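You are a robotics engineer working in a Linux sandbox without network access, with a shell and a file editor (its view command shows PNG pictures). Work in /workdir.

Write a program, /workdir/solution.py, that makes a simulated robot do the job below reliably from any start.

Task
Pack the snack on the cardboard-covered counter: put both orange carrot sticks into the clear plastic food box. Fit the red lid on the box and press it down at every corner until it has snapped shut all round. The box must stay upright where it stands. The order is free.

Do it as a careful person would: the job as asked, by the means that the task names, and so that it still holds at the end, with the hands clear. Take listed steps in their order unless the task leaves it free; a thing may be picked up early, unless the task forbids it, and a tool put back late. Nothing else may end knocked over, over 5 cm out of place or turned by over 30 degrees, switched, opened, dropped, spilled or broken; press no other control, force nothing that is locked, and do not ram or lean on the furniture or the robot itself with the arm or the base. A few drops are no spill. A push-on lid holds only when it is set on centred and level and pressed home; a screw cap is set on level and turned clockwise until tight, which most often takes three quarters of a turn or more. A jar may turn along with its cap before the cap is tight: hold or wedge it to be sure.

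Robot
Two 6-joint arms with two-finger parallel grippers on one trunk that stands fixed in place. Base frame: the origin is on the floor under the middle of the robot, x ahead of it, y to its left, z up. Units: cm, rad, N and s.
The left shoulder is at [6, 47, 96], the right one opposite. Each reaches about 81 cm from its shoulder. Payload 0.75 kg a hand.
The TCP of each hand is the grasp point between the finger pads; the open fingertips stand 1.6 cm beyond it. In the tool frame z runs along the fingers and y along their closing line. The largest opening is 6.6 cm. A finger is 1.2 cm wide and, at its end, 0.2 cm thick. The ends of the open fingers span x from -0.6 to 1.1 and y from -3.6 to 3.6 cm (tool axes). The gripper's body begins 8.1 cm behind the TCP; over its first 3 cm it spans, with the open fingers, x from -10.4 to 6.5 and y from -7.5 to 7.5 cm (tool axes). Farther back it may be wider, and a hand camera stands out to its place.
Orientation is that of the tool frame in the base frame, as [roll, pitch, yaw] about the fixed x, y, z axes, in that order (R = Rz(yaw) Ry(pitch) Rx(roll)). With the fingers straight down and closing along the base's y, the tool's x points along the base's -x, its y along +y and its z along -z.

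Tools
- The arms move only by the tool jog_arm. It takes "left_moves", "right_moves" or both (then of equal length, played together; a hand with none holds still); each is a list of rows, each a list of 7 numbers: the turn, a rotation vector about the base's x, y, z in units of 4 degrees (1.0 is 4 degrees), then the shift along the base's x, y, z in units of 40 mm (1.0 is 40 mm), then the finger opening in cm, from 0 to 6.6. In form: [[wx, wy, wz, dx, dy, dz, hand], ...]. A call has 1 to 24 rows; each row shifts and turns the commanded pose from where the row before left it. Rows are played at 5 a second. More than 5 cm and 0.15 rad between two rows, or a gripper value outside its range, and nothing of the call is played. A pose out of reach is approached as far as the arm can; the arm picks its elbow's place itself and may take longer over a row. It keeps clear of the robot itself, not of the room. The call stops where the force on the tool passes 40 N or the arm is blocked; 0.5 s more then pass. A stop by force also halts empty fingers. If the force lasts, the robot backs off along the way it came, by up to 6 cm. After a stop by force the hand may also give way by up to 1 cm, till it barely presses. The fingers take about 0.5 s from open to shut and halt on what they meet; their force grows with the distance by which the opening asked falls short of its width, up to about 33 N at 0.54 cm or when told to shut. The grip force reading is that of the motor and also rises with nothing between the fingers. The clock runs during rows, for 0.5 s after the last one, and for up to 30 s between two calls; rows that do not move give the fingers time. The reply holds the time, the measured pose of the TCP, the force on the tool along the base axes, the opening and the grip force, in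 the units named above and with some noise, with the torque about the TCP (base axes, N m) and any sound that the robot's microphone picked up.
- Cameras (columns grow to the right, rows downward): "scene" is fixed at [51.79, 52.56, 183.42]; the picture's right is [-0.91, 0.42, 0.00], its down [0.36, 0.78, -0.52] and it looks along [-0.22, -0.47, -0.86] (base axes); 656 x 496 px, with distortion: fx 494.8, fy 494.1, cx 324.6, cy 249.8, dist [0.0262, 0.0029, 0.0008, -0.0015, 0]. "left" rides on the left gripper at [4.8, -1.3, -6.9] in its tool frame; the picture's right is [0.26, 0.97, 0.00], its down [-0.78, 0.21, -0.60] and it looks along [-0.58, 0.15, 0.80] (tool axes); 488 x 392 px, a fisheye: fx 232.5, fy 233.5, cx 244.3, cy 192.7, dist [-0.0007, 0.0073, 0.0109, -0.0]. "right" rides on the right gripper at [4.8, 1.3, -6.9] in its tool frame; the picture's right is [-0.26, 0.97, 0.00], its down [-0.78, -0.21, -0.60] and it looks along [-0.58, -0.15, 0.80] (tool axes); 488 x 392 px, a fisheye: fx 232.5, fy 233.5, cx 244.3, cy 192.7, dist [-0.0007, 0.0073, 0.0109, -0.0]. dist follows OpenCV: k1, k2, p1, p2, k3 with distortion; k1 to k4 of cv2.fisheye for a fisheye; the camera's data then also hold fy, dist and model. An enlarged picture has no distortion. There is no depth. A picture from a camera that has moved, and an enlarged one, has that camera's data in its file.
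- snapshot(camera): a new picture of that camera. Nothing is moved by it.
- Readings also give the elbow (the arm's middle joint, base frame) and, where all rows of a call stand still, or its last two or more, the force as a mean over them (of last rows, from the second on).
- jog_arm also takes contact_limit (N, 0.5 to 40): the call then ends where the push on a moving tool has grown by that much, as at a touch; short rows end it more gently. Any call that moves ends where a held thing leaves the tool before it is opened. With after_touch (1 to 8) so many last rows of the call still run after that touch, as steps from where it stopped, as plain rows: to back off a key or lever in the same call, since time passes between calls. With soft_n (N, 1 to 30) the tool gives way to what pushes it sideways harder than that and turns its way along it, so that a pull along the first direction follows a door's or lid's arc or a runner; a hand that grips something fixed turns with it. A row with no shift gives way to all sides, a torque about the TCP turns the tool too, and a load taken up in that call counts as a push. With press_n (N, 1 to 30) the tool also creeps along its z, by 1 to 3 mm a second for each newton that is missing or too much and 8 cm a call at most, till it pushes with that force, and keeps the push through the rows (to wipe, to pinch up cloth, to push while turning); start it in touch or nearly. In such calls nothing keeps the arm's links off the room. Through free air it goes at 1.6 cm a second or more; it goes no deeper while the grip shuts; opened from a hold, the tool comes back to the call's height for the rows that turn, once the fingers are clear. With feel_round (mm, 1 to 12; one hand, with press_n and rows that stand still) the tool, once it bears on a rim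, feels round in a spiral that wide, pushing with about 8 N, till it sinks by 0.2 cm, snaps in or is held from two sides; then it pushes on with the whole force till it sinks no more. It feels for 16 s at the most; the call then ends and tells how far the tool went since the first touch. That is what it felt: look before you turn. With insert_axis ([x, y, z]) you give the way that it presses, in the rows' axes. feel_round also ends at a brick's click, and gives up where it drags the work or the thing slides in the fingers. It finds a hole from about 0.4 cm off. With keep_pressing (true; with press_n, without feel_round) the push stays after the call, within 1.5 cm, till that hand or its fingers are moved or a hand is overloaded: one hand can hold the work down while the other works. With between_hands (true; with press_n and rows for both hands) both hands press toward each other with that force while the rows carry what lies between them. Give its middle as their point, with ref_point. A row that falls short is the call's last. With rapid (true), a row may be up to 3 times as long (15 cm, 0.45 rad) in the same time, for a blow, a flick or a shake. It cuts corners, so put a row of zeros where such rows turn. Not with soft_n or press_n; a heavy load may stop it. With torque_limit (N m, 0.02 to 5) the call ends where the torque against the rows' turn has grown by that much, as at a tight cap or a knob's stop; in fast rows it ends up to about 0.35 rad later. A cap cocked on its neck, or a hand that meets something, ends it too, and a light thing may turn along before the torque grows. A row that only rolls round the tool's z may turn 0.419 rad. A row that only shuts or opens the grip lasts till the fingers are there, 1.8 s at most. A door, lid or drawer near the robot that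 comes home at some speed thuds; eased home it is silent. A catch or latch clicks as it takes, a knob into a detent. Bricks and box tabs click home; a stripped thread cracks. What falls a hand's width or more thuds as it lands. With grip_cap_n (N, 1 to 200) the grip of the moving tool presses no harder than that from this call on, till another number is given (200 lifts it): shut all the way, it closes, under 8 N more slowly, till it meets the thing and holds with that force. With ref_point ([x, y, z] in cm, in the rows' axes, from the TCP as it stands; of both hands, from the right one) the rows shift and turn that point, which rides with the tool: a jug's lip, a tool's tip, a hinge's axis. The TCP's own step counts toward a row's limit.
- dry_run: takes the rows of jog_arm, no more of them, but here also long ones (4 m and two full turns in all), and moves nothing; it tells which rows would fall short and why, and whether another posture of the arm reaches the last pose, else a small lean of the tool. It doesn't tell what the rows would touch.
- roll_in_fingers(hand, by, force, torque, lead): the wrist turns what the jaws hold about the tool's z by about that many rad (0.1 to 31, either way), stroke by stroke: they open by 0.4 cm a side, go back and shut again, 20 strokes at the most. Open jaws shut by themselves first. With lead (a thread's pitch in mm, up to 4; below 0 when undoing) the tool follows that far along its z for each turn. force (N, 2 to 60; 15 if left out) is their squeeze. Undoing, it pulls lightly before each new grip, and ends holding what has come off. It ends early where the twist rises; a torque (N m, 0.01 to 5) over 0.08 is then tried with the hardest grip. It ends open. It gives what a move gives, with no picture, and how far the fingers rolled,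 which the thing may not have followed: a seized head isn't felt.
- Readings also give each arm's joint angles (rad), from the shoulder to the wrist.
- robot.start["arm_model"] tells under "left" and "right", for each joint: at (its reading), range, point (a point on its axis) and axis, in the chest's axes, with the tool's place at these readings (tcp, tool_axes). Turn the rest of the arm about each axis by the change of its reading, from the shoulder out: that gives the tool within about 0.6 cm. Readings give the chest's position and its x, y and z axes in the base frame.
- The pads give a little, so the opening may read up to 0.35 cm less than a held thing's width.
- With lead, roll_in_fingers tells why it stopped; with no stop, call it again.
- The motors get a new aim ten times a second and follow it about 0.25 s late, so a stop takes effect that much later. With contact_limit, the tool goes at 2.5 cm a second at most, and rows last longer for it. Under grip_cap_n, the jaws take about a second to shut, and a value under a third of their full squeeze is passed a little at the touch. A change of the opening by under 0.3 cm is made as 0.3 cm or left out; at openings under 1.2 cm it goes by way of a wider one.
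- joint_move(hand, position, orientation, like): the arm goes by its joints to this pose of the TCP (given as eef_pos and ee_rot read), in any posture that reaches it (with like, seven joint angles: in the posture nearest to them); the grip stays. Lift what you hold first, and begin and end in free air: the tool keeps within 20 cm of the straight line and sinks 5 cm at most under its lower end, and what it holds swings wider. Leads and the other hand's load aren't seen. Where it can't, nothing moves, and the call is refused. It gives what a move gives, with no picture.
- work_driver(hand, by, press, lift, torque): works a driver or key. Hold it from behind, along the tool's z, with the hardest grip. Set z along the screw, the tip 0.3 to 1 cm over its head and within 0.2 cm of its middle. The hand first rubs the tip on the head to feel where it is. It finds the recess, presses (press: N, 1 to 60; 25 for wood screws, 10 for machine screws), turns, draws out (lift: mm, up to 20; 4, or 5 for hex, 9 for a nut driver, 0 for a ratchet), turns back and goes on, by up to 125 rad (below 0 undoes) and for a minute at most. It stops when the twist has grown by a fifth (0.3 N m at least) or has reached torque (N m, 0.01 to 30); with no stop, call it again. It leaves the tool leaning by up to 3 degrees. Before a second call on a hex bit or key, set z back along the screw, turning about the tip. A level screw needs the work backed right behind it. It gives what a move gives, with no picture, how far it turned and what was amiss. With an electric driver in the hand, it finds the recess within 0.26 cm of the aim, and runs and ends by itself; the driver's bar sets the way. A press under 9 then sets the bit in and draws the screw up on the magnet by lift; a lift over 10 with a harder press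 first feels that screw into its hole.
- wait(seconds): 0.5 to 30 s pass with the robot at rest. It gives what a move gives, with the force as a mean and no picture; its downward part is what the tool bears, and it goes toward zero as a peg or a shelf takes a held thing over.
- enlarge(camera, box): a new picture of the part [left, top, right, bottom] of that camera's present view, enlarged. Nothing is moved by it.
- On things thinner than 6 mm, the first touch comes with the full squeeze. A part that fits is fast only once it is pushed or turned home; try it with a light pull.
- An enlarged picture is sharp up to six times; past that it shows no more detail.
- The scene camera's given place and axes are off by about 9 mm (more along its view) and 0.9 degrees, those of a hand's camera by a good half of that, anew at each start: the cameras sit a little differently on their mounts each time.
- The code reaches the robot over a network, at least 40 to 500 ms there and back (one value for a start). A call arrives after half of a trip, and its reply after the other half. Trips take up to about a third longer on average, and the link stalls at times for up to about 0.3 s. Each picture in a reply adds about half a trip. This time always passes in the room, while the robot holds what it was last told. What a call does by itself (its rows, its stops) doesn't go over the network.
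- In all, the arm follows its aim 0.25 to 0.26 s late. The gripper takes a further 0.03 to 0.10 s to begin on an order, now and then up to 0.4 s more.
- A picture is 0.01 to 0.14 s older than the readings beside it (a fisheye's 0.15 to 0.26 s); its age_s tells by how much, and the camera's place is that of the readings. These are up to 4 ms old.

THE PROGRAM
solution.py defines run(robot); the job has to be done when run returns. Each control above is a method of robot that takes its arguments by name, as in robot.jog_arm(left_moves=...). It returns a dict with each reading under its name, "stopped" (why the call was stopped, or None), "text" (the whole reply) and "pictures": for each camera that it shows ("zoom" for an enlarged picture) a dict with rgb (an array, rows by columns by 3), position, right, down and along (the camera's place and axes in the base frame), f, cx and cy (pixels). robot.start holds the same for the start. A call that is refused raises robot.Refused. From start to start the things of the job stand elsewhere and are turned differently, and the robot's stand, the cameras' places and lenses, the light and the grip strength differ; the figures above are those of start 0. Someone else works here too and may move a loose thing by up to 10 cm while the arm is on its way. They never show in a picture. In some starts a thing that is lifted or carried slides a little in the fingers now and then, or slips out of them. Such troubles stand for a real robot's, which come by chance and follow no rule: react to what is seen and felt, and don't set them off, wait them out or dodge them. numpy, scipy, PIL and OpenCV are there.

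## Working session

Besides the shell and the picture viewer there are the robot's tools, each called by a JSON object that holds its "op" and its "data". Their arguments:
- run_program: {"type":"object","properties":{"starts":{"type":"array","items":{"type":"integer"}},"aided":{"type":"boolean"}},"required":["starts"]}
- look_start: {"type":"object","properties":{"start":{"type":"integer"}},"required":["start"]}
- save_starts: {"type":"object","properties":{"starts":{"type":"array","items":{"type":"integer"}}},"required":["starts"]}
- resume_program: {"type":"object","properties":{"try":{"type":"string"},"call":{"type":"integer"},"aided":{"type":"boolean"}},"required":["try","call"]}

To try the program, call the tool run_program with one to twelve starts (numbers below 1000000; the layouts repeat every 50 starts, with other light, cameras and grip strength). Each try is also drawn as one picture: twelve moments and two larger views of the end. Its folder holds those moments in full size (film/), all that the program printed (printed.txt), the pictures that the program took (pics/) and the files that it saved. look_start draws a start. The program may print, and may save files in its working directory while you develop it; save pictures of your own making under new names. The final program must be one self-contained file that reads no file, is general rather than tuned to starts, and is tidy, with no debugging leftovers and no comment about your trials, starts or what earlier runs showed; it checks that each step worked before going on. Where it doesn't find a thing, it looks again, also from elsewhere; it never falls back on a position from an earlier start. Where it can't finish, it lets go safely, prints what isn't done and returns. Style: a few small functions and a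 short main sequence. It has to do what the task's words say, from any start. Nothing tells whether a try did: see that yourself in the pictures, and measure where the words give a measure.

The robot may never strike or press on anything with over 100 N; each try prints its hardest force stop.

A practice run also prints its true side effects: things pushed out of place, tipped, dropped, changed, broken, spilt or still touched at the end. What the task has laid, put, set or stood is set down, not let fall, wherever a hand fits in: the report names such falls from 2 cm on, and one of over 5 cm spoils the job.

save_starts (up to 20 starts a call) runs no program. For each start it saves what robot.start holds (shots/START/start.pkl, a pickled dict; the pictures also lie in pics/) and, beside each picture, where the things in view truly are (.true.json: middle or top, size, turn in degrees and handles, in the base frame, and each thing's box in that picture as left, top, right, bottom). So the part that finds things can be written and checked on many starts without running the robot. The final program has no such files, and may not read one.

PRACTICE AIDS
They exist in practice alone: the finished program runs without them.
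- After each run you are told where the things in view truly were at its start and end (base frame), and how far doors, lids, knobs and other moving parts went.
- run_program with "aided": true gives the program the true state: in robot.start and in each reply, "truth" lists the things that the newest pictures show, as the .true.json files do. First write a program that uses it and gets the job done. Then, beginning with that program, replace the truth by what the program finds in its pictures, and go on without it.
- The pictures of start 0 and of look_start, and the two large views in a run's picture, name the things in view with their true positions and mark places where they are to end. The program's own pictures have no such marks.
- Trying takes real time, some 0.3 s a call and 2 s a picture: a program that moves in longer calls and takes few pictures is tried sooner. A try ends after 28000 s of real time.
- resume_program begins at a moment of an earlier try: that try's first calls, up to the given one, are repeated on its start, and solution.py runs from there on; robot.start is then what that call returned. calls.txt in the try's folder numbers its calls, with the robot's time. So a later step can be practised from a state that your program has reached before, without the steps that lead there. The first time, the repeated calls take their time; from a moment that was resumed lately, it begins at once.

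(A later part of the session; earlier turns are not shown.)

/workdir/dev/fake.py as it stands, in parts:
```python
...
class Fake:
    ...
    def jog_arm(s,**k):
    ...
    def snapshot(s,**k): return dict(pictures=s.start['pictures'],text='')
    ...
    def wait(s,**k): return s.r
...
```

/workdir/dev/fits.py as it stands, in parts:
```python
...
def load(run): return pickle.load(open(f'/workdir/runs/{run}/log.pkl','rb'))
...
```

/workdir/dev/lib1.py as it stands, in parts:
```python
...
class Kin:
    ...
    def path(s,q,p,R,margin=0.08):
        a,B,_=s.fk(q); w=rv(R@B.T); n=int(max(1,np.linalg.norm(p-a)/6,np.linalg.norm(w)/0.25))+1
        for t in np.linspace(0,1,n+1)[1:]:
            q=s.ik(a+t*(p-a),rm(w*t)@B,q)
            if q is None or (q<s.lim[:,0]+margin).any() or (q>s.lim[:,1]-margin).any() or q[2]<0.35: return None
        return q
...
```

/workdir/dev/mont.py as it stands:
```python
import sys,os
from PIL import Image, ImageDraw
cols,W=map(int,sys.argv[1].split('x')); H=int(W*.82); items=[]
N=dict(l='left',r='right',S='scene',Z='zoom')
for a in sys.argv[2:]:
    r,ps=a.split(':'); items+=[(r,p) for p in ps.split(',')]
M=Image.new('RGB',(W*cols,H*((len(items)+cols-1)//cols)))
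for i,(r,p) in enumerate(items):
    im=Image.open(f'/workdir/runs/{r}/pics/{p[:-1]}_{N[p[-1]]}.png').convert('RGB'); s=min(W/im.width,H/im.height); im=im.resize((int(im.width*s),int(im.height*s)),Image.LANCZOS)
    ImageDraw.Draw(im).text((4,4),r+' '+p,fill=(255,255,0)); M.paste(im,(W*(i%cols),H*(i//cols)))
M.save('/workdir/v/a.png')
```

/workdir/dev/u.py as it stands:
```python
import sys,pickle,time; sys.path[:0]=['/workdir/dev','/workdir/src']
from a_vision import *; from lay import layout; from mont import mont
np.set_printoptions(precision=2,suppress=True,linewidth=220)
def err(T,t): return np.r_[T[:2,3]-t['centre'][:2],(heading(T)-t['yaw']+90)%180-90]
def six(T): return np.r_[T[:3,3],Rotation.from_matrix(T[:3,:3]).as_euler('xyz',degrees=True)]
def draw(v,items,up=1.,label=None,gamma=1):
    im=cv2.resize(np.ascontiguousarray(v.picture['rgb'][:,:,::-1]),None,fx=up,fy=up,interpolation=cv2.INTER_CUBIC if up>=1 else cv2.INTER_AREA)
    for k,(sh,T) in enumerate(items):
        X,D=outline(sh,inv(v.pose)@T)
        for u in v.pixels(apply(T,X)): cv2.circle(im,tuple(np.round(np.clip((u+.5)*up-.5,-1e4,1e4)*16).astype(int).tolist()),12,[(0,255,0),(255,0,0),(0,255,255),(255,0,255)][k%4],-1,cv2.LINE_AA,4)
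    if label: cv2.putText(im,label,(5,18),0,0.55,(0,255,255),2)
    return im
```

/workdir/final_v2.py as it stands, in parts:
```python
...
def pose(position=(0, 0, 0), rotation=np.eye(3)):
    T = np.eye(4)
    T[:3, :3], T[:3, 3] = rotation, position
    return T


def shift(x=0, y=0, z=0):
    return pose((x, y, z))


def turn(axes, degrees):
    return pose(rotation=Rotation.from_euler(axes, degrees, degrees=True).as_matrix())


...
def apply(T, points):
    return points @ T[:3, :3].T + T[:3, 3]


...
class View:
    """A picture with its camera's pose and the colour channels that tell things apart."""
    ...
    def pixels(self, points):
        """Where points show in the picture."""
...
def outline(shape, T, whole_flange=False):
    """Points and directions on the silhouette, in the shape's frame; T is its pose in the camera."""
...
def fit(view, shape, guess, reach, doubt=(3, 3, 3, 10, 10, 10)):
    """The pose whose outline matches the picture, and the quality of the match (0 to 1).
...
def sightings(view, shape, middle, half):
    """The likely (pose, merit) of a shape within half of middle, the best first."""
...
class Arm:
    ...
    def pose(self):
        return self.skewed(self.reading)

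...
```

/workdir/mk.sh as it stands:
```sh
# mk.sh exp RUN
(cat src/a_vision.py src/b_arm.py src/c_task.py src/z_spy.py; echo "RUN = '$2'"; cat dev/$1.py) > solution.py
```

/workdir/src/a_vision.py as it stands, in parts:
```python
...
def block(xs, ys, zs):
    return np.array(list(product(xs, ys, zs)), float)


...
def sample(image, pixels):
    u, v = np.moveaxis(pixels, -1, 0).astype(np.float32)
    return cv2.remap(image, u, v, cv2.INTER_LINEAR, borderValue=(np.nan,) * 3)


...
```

View /workdir/v/a.png

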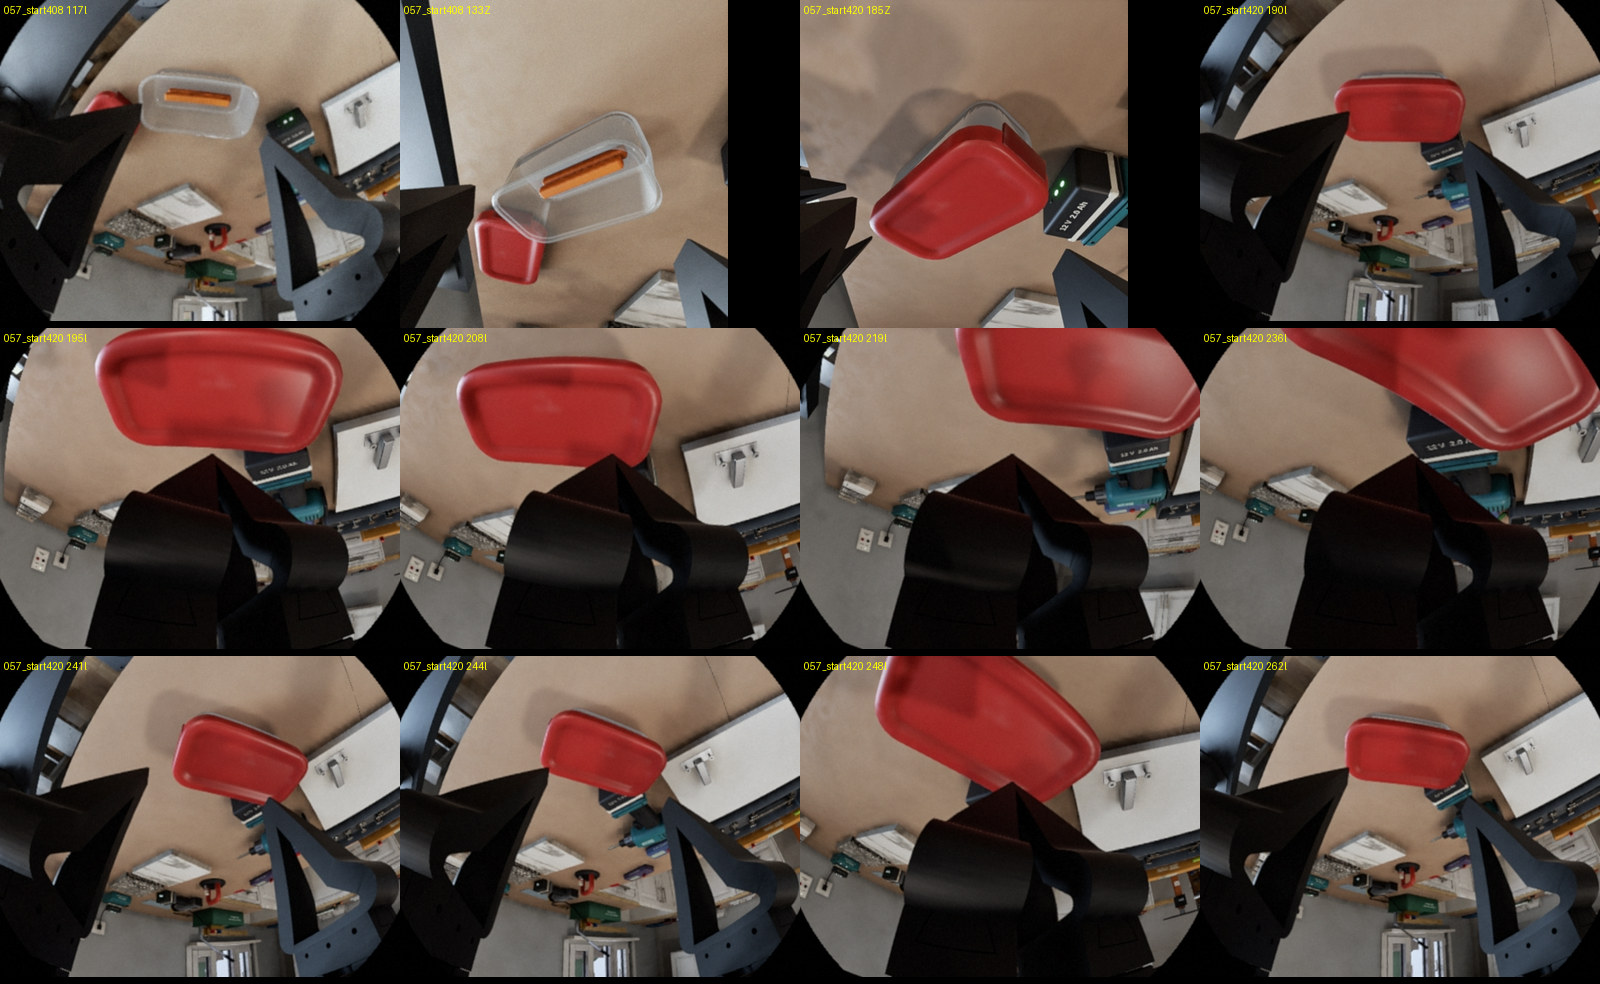

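```bash
cd /workdir && sed -n '165,225p' runs/057_start420/calls.txt | awk '{printf "%s:%s:%s  ", $1,$2,substr($4,1,4)}'; echo; cat runs/057_start420/pics/219_left.json | tr -d ' \n'; echo; cat dev/mk.sh; ls dev/exp_* src; python3 dev/mont.py 4x400 057_start426:048l,051l,057l,120l,179l,234l,289l,343l
```

```text
165:338.5:jog_  166:339.9:jog_  167:341.3:jog_  168:344.3:jog_  169:347.4:jog_  170:349.4:jog_  171:350.8:jog_  172:352.6:jog_  173:354.0:jog_  174:355.5:wait  175:356.0:snap  176:358.4:jog_  177:359.8:jog_  178:361.3:jog_  179:364.3:jog_  180:367.3:jog_  181:369.4:jog_  182:371.4:jog_  183:372.8:jog_  184:374.3:wait  185:374.7:snap  186:377.5:jog_  187:378.9:jog_  188:380.4:jog_  189:381.8:jog_  190:384.8:jog_  191:387.8:jog_  192:390.8:jog_  193:392.8:jog_  194:394.8:jog_  195:396.8:jog_  196:398.2:jog_  197:399.6:jog_  198:401.0:jog_  199:402.5:jog_  200:403.9:wait  201:404.5:snap  202:409.1:jog_  203:412.8:jog_  204:414.3:wait  205:414.8:snap  206:418.2:jog_  207:419.7:wait  208:420.1:snap  209:423.9:jog_  210:425.3:jog_  211:426.8:wait  212:427.4:snap  213:429.7:jog_  214:431.1:jog_  215:432.5:jog_  216:434.0:jog_  217:437.0:jog_  218:440.0:jog_  219:445.8:jog_  220:447.6:jog_  221:449.6:jog_  222:451.1:jog_  223:453.3:jog_  224:454.8:wait  225:455.3:snap  
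{"position":[37.84,3.86,107.93],"right":[0.6316,0.7647,-0.1276],"down":[0.3562,-0.1399,0.9239],"along":[0.6886,-0.629,-0.3608],"f":232.5,"cx":244.3,"cy":192.7,"fy":233.5,"dist":[-0.0007,0.0073,0.0109,-0.0],"model":"fisheye","age_s":0.178}
dev/exp_back.py
dev/exp_base.py
dev/exp_c2.py
dev/exp_corner.py
dev/exp_drag.py
dev/exp_flip.py
dev/exp_flip2.py
dev/exp_high.py
dev/exp_nudge.py
dev/exp_press.py

src:
a_vision.py
b_arm.py
c_task.py
z_spy.pycat: dev/mk.sh: No such file or directory
```

View /workdir/v/a.png

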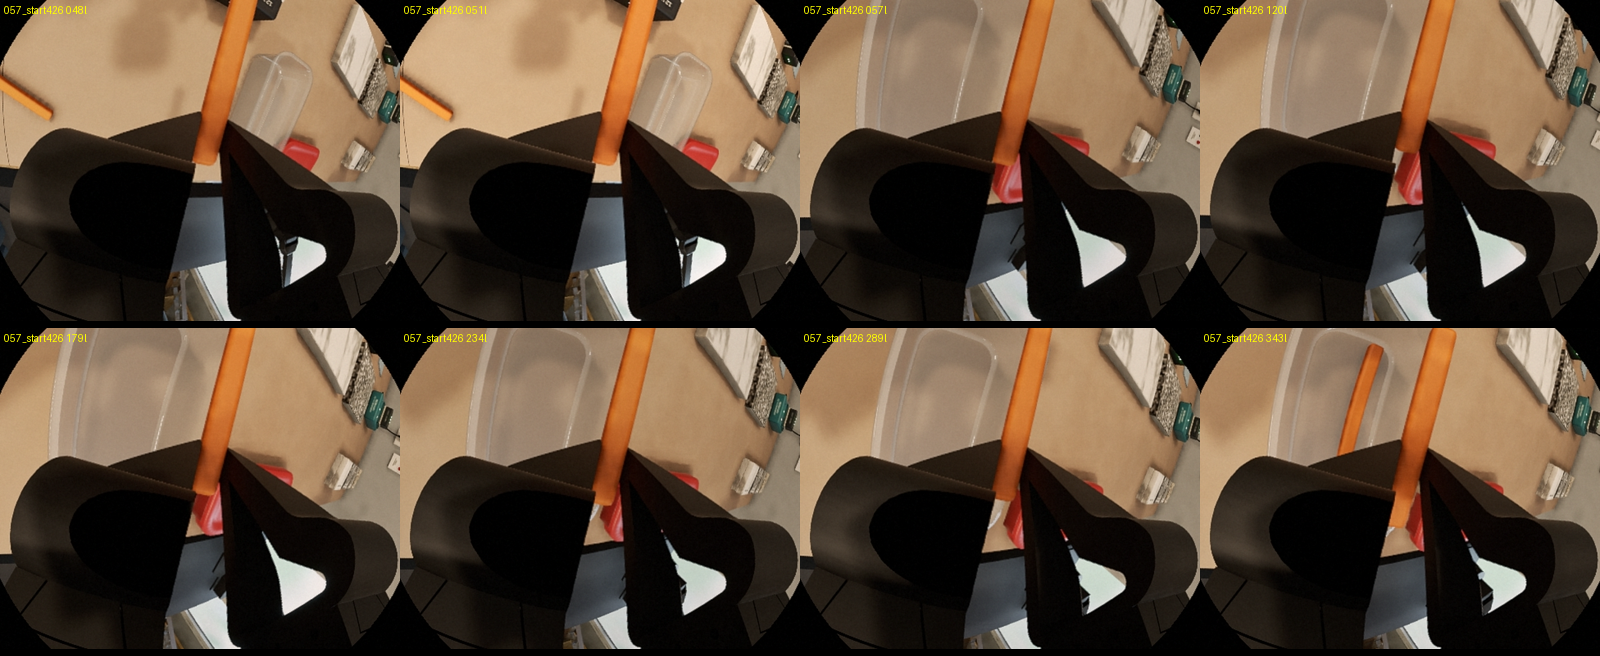

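```bash
cd /workdir && cat mk.sh; cat > solution.py <<'E'
import numpy as np
def show(r):
    print(r['t'], r['left_eef_pos'], np.round(r['left_ee_rot'],2), r['left_joint angles'], r['left_force'], [(t['name'][0], t['centre'], t['yaw'], t['tilt']) for t in r.get('truth', []) if t['name'] in ('food box', 'lid')], r['stopped'])
def run(robot):
    show(robot.start)
    robot.snapshot(camera='scene'); robot.snapshot(camera='left'); show(robot.wait(seconds=0.5))
    for i in range(3):
        show(robot.jog_arm(left_moves=[[0]*7]*10, press_n=8, insert_axis=[0,0,-1]))
    robot.snapshot(camera='scene')
E
cat > dev/t96.py <<'E'
import sys,json,numpy as np,cv2
sys.path.insert(0,'/workdir')
import final_v2 as S
from PIL import Image
from scipy.spatial.transform import Rotation
np.set_printoptions(precision=2,suppress=True,linewidth=200)
def six(T): return np.r_[T[:3,3],Rotation.from_matrix(T[:3,:3]).as_euler('xyz',degrees=True)]
def pic(run,name):
    p=json.load(open(f'/workdir/runs/{run}/pics/{name}.json')); p['rgb']=np.array(Image.open(f'/workdir/runs/{run}/pics/{name}.png').convert('RGB')); return p
def overlay(v,shape,T,col=(0,255,0),im=None):
    im=cv2.resize(v.picture['rgb'],None,fx=1.5,fy=1.5) if im is None else im
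    for u in v.pixels(S.apply(T,S.outline(shape,np.linalg.inv(v.pose)@T,shape is S.BOX)[0])): cv2.circle(im,tuple(int(x) for x in u*1.5),1,col,-1)
    return im
if __name__=='__main__':
    rng=np.random.default_rng(0); ims=[]
    for n in ('057','120','179','234','289','343'):
        v=S.View(pic('057_start426',n+'_left')); box=S.shift(44.5,-3.7,S.RIM)@S.turn('z',3)
        R=[S.fit(v,S.BOX,S.shift(*rng.normal(0,.8,3)*[1,1,.5])@box,1.1,(1,1,.5,3,3,3)) for _ in range(12)]
        R.sort(key=lambda e:-e[1]); print(n,v.pose[:3,3],[(six(T),round(q,2)) for T,q in R[:2]])
        ims.append(overlay(v,S.BOX,R[0][0])[:400,:480])
    Image.fromarray(np.vstack([np.hstack(ims[:3]),np.hstack(ims[3:])])).save('/workdir/v/a.png')
E
python3 dev/t96.py
```

```text
# mk.sh exp RUN
(cat src/a_vision.py src/b_arm.py src/c_task.py src/z_spy.py; echo "RUN = '$2'"; cat dev/$1.py) > solution.py
057 [ 46.33   0.15 107.44] [(array([43.91, -4.1 , 97.47,  0.  , -0.03,  3.7 ]), np.float64(0.22)), (array([44.58, -4.06, 97.75,  0.  , -0.03,  3.7 ]), np.float64(0.21))]
120 [ 45.88   0.25 107.  ] [(array([45.02, -3.97, 97.34,  0.01, -0.03,  3.89]), np.float64(0.22)), (array([45.57, -2.86, 97.71,  0.02, -0.1 ,  3.69]), np.float64(0.2))]
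179 [ 46.73   0.16 106.5 ] [(array([43.99, -3.96, 97.16,  0.  ,  0.07,  1.49]), np.float64(0.21)), (array([44.62, -3.94, 97.07,  0.01,  0.07,  1.44]), np.float64(0.21))]
234 [ 46.72   0.51 107.29] [(array([42.15, -3.91, 97.23, -0.26,  1.36,  1.93]), np.float64(0.23)), (array([43.31, -3.88, 97.73, -0.13,  0.59,  1.69]), np.float64(0.22))]
289 [ 46.27   0.38 107.56] [(array([44.2 , -3.87, 96.72,  0.37, -0.34,  1.64]), np.float64(0.33)), (array([44.25, -3.87, 96.78,  0.68, -0.64,  1.63]), np.float64(0.32))]
343 [ 47.14   0.63 107.21] [(array([42.44, -2.53, 97.48,  0.27,  1.06,  0.67]), np.float64(0.24)), (array([42.54, -2.48, 97.19,  0.3 ,  1.1 ,  0.66]), np.float64(0.24))]
```

{"op": "resume_program", "data": {"try": "057_start420", "call": 189, "aided": true}}

```text
start 420: the program ran to its end; ended at 395 s after 7 calls; force stops 0; side effects: food box was pushed out of place; picture: runs/058_start420/film.png
truly, at the start (base frame, cm): carrot stick middle [46.9, 25.9, 92.0], turned -146.0 degrees; food box middle [45.3, 4.3, 94.5], turned -123.0 degrees; carrot stick middle [37.6, 23.6, 92.0], turned -72.0 degrees; countertop sample middle [43.0, -63.5, 94.5], turned -90.0 degrees; countertop sample middle [43.0, -63.6, 92.5], turned -92.0 degrees; lid middle [36.0, -22.0, 93.3], turned -90.0 degrees; outer right hinge screw middle [59.7, 18.6, 94.6], slid to 0.0 (shut 0.0, open 1.2); inner right hinge screw middle [59.7, 23.4, 94.6], slid to 0.0 (shut 0.0, open 1.2); battery pack middle [56.9, 6.0, 94.1], turned -90.0 degrees; right door hinge middle [61.8, 21.0, 93.8], slid to -0.0 (shut 0.0, open 0.8); countertop sample middle [43.1, -76.1, 94.5], turned -90.0 degrees; countertop sample middle [43.1, -76.2, 92.5], turned -87.0 degrees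; inner left hinge screw middle [59.7, 44.6, 94.6], slid to 0.0 (shut 0.0, open 1.2); quartz offcut middle [67.0, -54.0, 92.5], turned -87.0 degrees
truly, at the end (base frame, cm): carrot stick middle [48.8, 7.4, 92.4], turned 27.0 degrees; food box middle [47.6, 9.6, 94.5], turned -152.0 degrees; carrot stick middle [48.8, 7.6, 93.5], turned -155.0 degrees; lid middle [47.6, 9.6, 97.4], turned -152.0 degrees; battery pack middle [56.9, 6.0, 94.1], turned -90.0 degrees; cordless driver trigger middle [68.1, 3.2, 94.1], slid to -0.0 (shut 0.0, open 0.8); cordless driver middle [67.2, 4.3, 94.1], turned -90.0 degrees; outer right hinge screw middle [59.7, 18.6, 94.6], slid to 0.0 (shut 0.0, open 1.2); driver bit middle [72.5, -4.1, 94.1], turned to 0.0 degrees (shut 0.0, open 360.0); right door hinge middle [61.8, 21.0, 93.8], slid to -0.0 (shut 0.0, open 0.8); inner right hinge screw middle [59.7, 23.4, 94.6], slid to 0.0 (shut 0.0, open 1.2); quartz offcut middle [67.0, -30.0, 92.5], turned -93.0 degrees; countertop sample middle [43.0, -63.5, 94.5], turned -90.0 degrees; countertop sample middle [43.0, -63.6, 92.5], turned -92.0 degrees; hinged cabinet door middle [69.0, 34.0, 92.4], turned -90.0 degrees; countertop sample middle [43.1, -76.1, 94.5], turned -90.0 degrees
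truly, parts that move: outer right hinge screw slides from 0 (shut) to 12 (open) mm: 0 at the start, 0 to 0 on the way, 0 at the end; inner right hinge screw slides from 0 (shut) to 12 (open) mm: 0 at the start, 0 to 0 on the way, 0 at the end; right door hinge slides from 0 (shut) to 8 (open) mm: -0 at the start, -0 to -0 on the way, -0 at the end; inner left hinge screw slides from 0 (shut) to 12 (open) mm: 0 at the start, 0 to 0 on the way, 0 at the end; cordless driver trigger slides from 0 (shut) to 8 (open) mm: -0 at the start, -0 to -0 on the way, -0 at the end; driver bit turns from 0 (shut) to 360 (open) degrees: -0 at the start, -0 to -0 on the way, 0 at the end; left door hinge slides from 0 (shut) to 8 (open) mm: -0 at the start, -0 to -0 on the way, -0 at the end
381.8 [45.8, -3.63, 97.02] [3.12 0.51 2.24] [0.915, 0.74, 0.0, 0.82, -0.033, 1.07, 0.024] [-1.5, -0.6, -3.4] [('f', [47.6, 9.6, 94.5], -152.0, 0), ('l', [47.6, 9.6, 97.4], -152.0, 0)] None
384.7 [45.86, -3.69, 97.12] [3.12 0.52 2.24] [0.913, 0.738, 0.0, 0.822, -0.033, 1.063, 0.024] [9.1, -13.0, 2.1] [('f', [47.6, 9.6, 94.5], -152.0, 0), ('l', [47.6, 9.6, 97.4], -152.0, 0)] None
387.7 [45.87, -3.67, 93.91] [3.12 0.52 2.24] [0.913, 0.74, 0.0, 0.927, -0.033, 0.951, 0.026] [14.3, -19.6, 3.3] [('f', [47.6, 9.6, 94.5], -152.0, 0), ('l', [47.6, 9.6, 97.4], -152.0, 0)] None
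390.7 [45.9, -3.65, 93.56] [3.12 0.55 2.24] [0.913, 0.723, 0.0, 0.981, -0.035, 0.89, 0.03] [8.4, -11.6, 13.3] [('f', [47.6, 9.6, 94.5], -152.0, 0), ('l', [47.6, 9.6, 97.4], -152.0, 0)] None
393.7 [45.91, -3.67, 93.56] [3.12 0.56 2.24] [0.913, 0.721, 0.0, 0.988, -0.035, 0.88, 0.031] [8.2, -10.5, 13.4] [('f', [47.6, 9.6, 94.5], -152.0, 0), ('l', [47.6, 9.6, 97.4], -152.0, 0)] None
```

View /workdir/v/a.png

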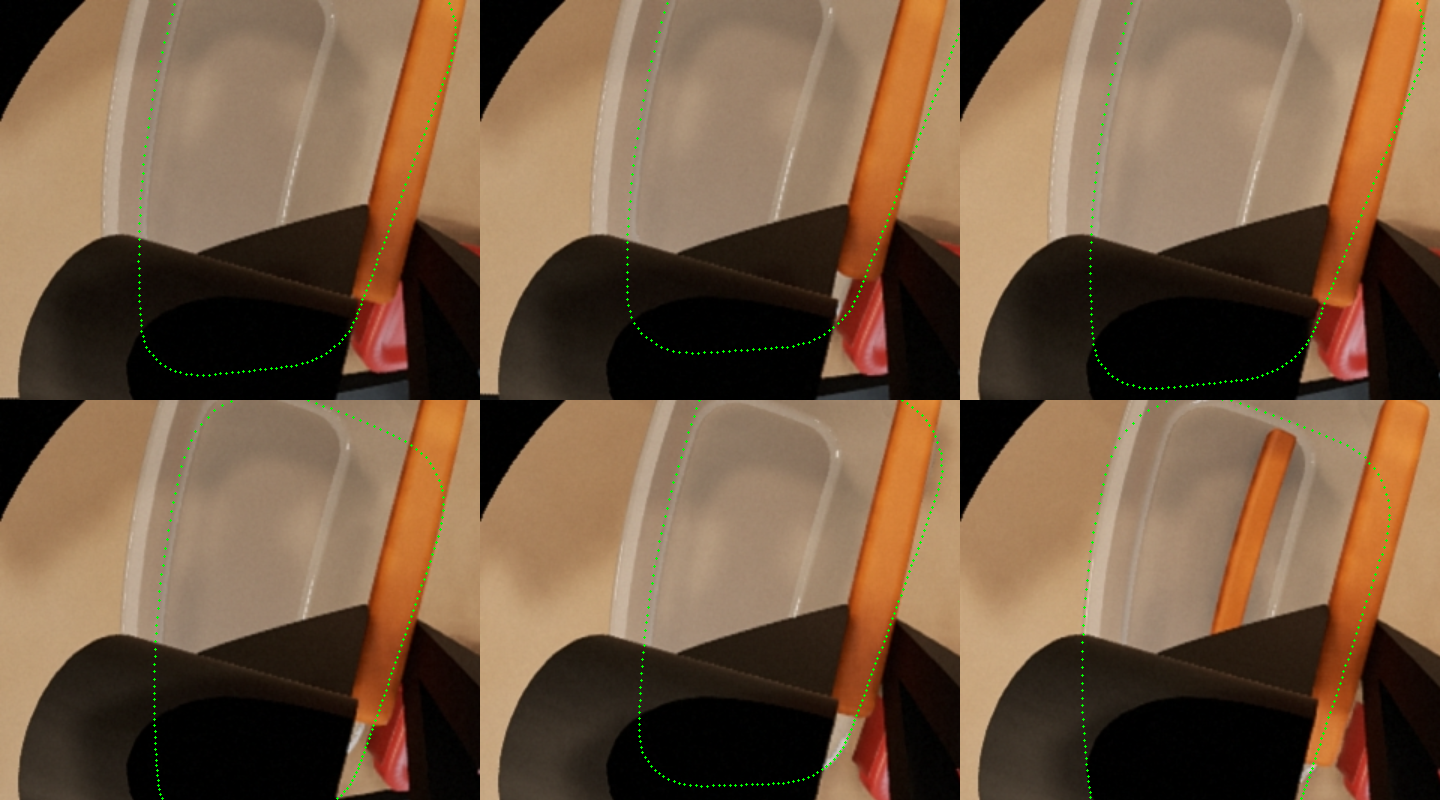

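```bash
cd /workdir && cp final_v2.py solution.py && cat > dev/t97.py <<'E'
from t96 import *
run='057_start420'; T=S.shift(45.3,4.3,98.4)@S.turn('z',57); ims=[]
v=S.View(pic(run,'190_left')); T=S.sightings(v,S.LID,T[:2,3],(13,13))[0][0]; print(six(T))
for n in ('195','208','219'):
    v=S.View(pic(run,n+'_left')); G=T
    for reach,d in ((1.5,(1,1,.2,1,1,3)),(3,(1,1,.2,1,1,3)),(1.5,(1,1,1,3,3,3)),(3,(1,1,1,3,3,3))):
        T,q=S.fit(v,S.LID,G,reach,d); print(n,reach,d,six(T),round(q,2))
    ims.append(overlay(v,S.LID,T,im=overlay(v,S.LID,G,(0,0,255)))[:300])
Image.fromarray(np.vstack(ims)).save('/workdir/v/a.png')
E
cd dev && python3 t97.py; cat fits.py | head -30
```

```text
[45.72  3.92 98.63 -1.88 -0.54 58.09]
195 1.5 (1, 1, 0.2, 1, 1, 3) [45.46  4.12 98.5  -1.59 -0.55 57.9 ] 0.92
195 3 (1, 1, 0.2, 1, 1, 3) [45.46  4.12 98.5  -1.59 -0.55 57.9 ] 0.92
195 1.5 (1, 1, 1, 3, 3, 3) [45.46  4.11 98.5  -1.55 -0.57 57.92] 0.92
195 3 (1, 1, 1, 3, 3, 3) [45.46  4.11 98.5  -1.55 -0.57 57.92] 0.92
208 1.5 (1, 1, 0.2, 1, 1, 3) [45.41  4.24 98.35 -1.04 -0.96 58.04] 0.9
208 3 (1, 1, 0.2, 1, 1, 3) [45.41  4.24 98.35 -1.04 -0.96 58.04] 0.9
208 1.5 (1, 1, 1, 3, 3, 3) [45.41  4.24 98.36 -0.96 -1.02 58.07] 0.9
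208 3 (1, 1, 1, 3, 3, 3) [45.41  4.24 98.36 -0.96 -1.02 58.07] 0.9
219 1.5 (1, 1, 0.2, 1, 1, 3) [45.48  3.95 98.42 -1.06 -0.62 58.04] 0.71
219 3 (1, 1, 0.2, 1, 1, 3) [45.48  3.95 98.42 -1.06 -0.62 58.04] 0.71
219 1.5 (1, 1, 1, 3, 3, 3) [45.48  4.04 98.49 -0.87 -0.03 57.39] 0.7
219 3 (1, 1, 1, 3, 3, 3) [47.35  1.45 96.01  0.34 -1.92 58.58] 0.55
from u import *
SH={'red':LID,'pale':BOX,'orange':CARROT,'dark':FINGERS}
def load(run): return pickle.load(open(f'/workdir/runs/{run}/log.pkl','rb'))
def views(e):
    out=[]
    for p,T in zip(e[2]['pictures'],e[2]['poses']):
        v=View(p); v.pose=T.copy(); out.append(v)
    return out
if __name__=='__main__':
    L=load(sys.argv[1]); F=[e for e in L if e[0]=='fit']
    ns=[int(a) for a in sys.argv[2].split(',')] if len(sys.argv)>2 else None
    if ns is None:
        for i,e in enumerate(F): print(i,e[1],e[2]['n'],six(e[3][0]),'%.2f'%e[3][1],e[2]['reach'])
    else:
        ims=[]
        for i in ns:
            e=F[i]
            for v in views(e):
                up=float(sys.argv[3]) if len(sys.argv)>3 else 1.3
                ims.append(draw(v,[(SH[e[1]],e[3][0])],up*488/v.picture['rgb'].shape[1],f'{i} n{e[2]["n"]} q{e[3][1]:.2f}'))
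        mont(ims,int(sys.argv[4]) if len(sys.argv)>4 else 2,'/workdir/v/a.png') if False else None
        h=max(i.shape[0] for i in ims); w=max(i.shape[1] for i in ims); c=int(sys.argv[4]) if len(sys.argv)>4 else 2
        M=np.zeros((h*((len(ims)+c-1)//c),w*c,3),np.uint8)
        for k,i in enumerate(ims): M[k//c*h:k//c*h+i.shape[0],k%c*w:k%c*w+i.shape[1]]=i
        cv2.imwrite('/workdir/v/a.png',M)
```

View /workdir/v/a.png

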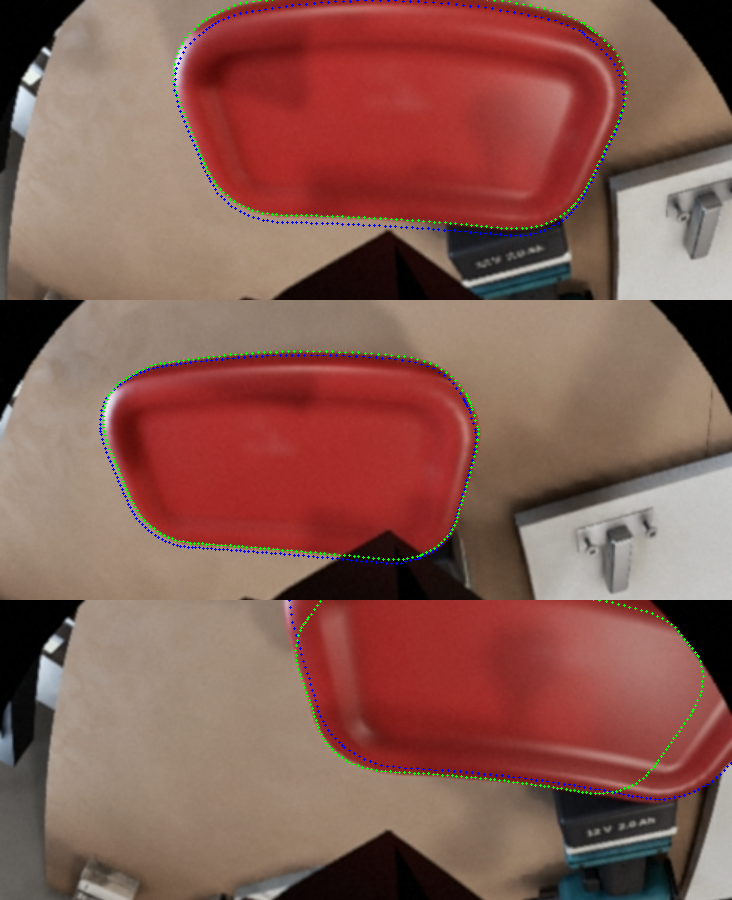

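```bash
cd /workdir/dev && cat > t98.py <<'E'
from t96 import *
import glob,pickle,os
from multiprocessing import Pool
def job(d):
    out=[]; rng=np.random.default_rng(1)
    for e in pickle.load(open(d+'/log.pkl','rb')):
        if e[0]=='fit' and e[1]=='red' and e[2]['reach']==3 and tuple(e[2]['doubt'])==(1,1,1,3,3,3):
            v=S.View(e[2]['pictures'][0]); v.pose=e[2]['poses'][0]; G=e[2]['guess']; T0,q0=e[3]
            row=[G[2,3]>97, *(T0-G)[:3,3], q0]
            for P in (G, S.shift(*rng.normal(0,.7,3)*[1,1,.5])@G@S.turn('z',rng.normal(0,3))):
                for reach,dd in ((3,(1,1,1,3,3,3)),(1.2,(1,1,1,3,3,3)),(3,(1,1,.25,1.5,1.5,3))):
                    T,q=S.fit(v,S.LID,P,reach,dd); row+=[np.linalg.norm((T-T0)[:3,3]),q]
            out.append(row)
    return out
if __name__=='__main__':
    D=[d for d in sorted(glob.glob('/workdir/runs/05[034]_start*')) if os.path.exists(d+'/log.pkl')]
    R=np.array([r for o in Pool(2).map(job,D) for r in o]); np.save('/tmp/t98.npy',R)
    for on in (1,0):
        A=R[R[:,0]==on]; print('on box' if on else 'counter',len(A),'|dz| pct',np.percentile(abs(A[:,3]),[50,90,99,100]),'dxy',np.percentile(np.hypot(A[:,1],A[:,2]),[50,90,99,100]),'q',np.percentile(A[:,4],[0,5,50]))
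        for k,o in (('as is',5),('perturbed',11)):
            E,Q=A[:,o:o+6:2],A[:,o+1:o+6:2]; i=np.arange(len(A))
            print(' ',k,'bad>0.6',(E>.6).sum(0),'best of 0,1:',(E[i,Q[:,:2].argmax(1)]>.6).sum(),'best of 1,2:',(E[i,1+Q[:,1:].argmax(1)]>.6).sum(),'max',E.max(0))
            for r in A[(E>.6).any(1)][:8]: print('     ',r[1:5],r[o:o+6])
E
time python3 t98.py
```

```text
on box 129 |dz| pct [0.2  0.54 0.95 1.06] dxy [0.37 0.78 1.19 1.25] q [0.56 0.61 0.74]
  as is bad>0.6 [0 1 0] best of 0,1: 0 best of 1,2: 0 max [0.   2.   0.17]
      [-0.1   0.42 -0.35  0.59] [0.   0.59 2.   0.48 0.08 0.58]
  perturbed bad>0.6 [0 0 0] best of 0,1: 0 best of 1,2: 0 max [0.08 0.08 0.27]
counter 30 |dz| pct [0.49 1.49 1.56 1.58] dxy [1.15 2.1  3.08 3.29] q [0.71 0.74 0.87]
  as is bad>0.6 [0 0 3] best of 0,1: 0 best of 1,2: 0 max [0.   0.04 1.2 ]
      [-0.1  -1.75 -1.58  0.84] [0.   0.84 0.   0.84 1.06 0.78]
      [ 2.44 -2.21 -0.43  0.84] [0.   0.84 0.   0.84 0.71 0.81]
      [-0.42  0.48 -0.39  0.77] [0.   0.77 0.   0.77 1.2  0.72]
  perturbed bad>0.6 [0 1 3] best of 0,1: 0 best of 1,2: 0 max [0.2  1.98 1.28]
      [-0.1  -1.75 -1.58  0.84] [0.06 0.83 0.06 0.83 1.02 0.78]
      [ 2.44 -2.21 -0.43  0.84] [0.2  0.84 0.2  0.84 0.68 0.81]
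      [1.1  1.44 1.5  0.88] [0.01 0.88 1.98 0.64 0.01 0.88]
      [-0.42  0.48 -0.39  0.77] [0.02 0.77 0.02 0.77 1.28 0.72]
real	0m46.907s
user	1m30.511s
sys	0m1.111s
```

```bash
cd /workdir/dev && cat > t99.py <<'E'
from t96 import *
import glob,pickle,os
from numpy.linalg import inv
RINGP=np.vstack([np.linspace(a,b,8,endpoint=False) for a,b in zip(*(lambda H:(H,np.roll(H,-1,0)))(S.block((-7.5,7.5),(-4.2,4.2),[0])[[0,1,3,2]]))])
def vis(v,box,d):
    return np.mean(~np.isnan(S.sample(v.colour['pale'],v.pixels(S.apply(box,RINGP)-d)[None])))
def row(v,box):
    away=box[:3,3]-[6,47 if v.picture['position'][1]>-10 else -47,0]; away[2]=0; away/=np.linalg.norm(away)
    return [vis(v,box,np.array(d)) for d in ((0,0,0),(0,0,5),-4*away,-4*away+[0,0,4],-7*away+[0,0,4])]
for n in ('057','120','179','234','289','343'):
    v=S.View(pic('057_start426',n+'_left')); print('426',n,np.array(row(v,S.shift(44.5,-3.2,S.RIM)@S.turn('z',3))))
R=[]
for d in sorted(glob.glob('/workdir/runs/05[34]_start*')):
    F=[e for e in pickle.load(open(d+'/log.pkl','rb')) if e[0]=='fit' and e[1]=='pale' and e[2]['reach']==1.1]
    for a,b in zip(F[::2],F[1::2]):
        e=max(a,b,key=lambda e:e[3][1]); v=S.View(e[2]['pictures'][0]); v.pose=e[2]['poses'][0]
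        R.append([e[3][1],*row(v,e[3][0])])
R=np.array(R); print(R[R[:,0].argsort()][:12]); print(R.mean(0),R.min(0))
E
python3 t99.py
```

```text
426 057 [0.09 0.34 0.28 0.16 0.34]
426 120 [0.09 0.31 0.31 0.16 0.41]
426 179 [0.09 0.34 0.28 0.16 0.38]
426 234 [0.16 0.41 0.28 0.16 0.38]
426 289 [0.22 0.47 0.34 0.28 0.47]
426 343 [0.12 0.5  0.28 0.16 0.44]
[[0.2  0.5  0.62 0.44 0.53 0.25]
 [0.27 0.19 0.22 0.25 0.38 0.41]
 [0.42 0.25 0.62 0.34 0.31 0.31]
 [0.47 0.38 0.31 0.34 0.5  0.38]
 [0.49 0.34 0.69 0.38 0.47 0.28]
 [0.5  0.59 0.62 0.5  0.69 0.59]
 [0.54 0.62 0.66 0.56 0.59 0.66]
 [0.63 0.81 0.53 0.66 0.62 0.62]
 [0.63 0.69 0.5  0.59 0.56 0.59]
 [0.65 0.38 0.5  0.47 0.41 0.44]
 [0.65 0.31 0.41 0.56 0.5  0.53]
 [0.66 0.47 0.41 0.59 0.59 0.53]]
[0.63 0.51 0.53 0.47 0.53 0.46] [0.2  0.19 0.22 0.25 0.31 0.25]
```

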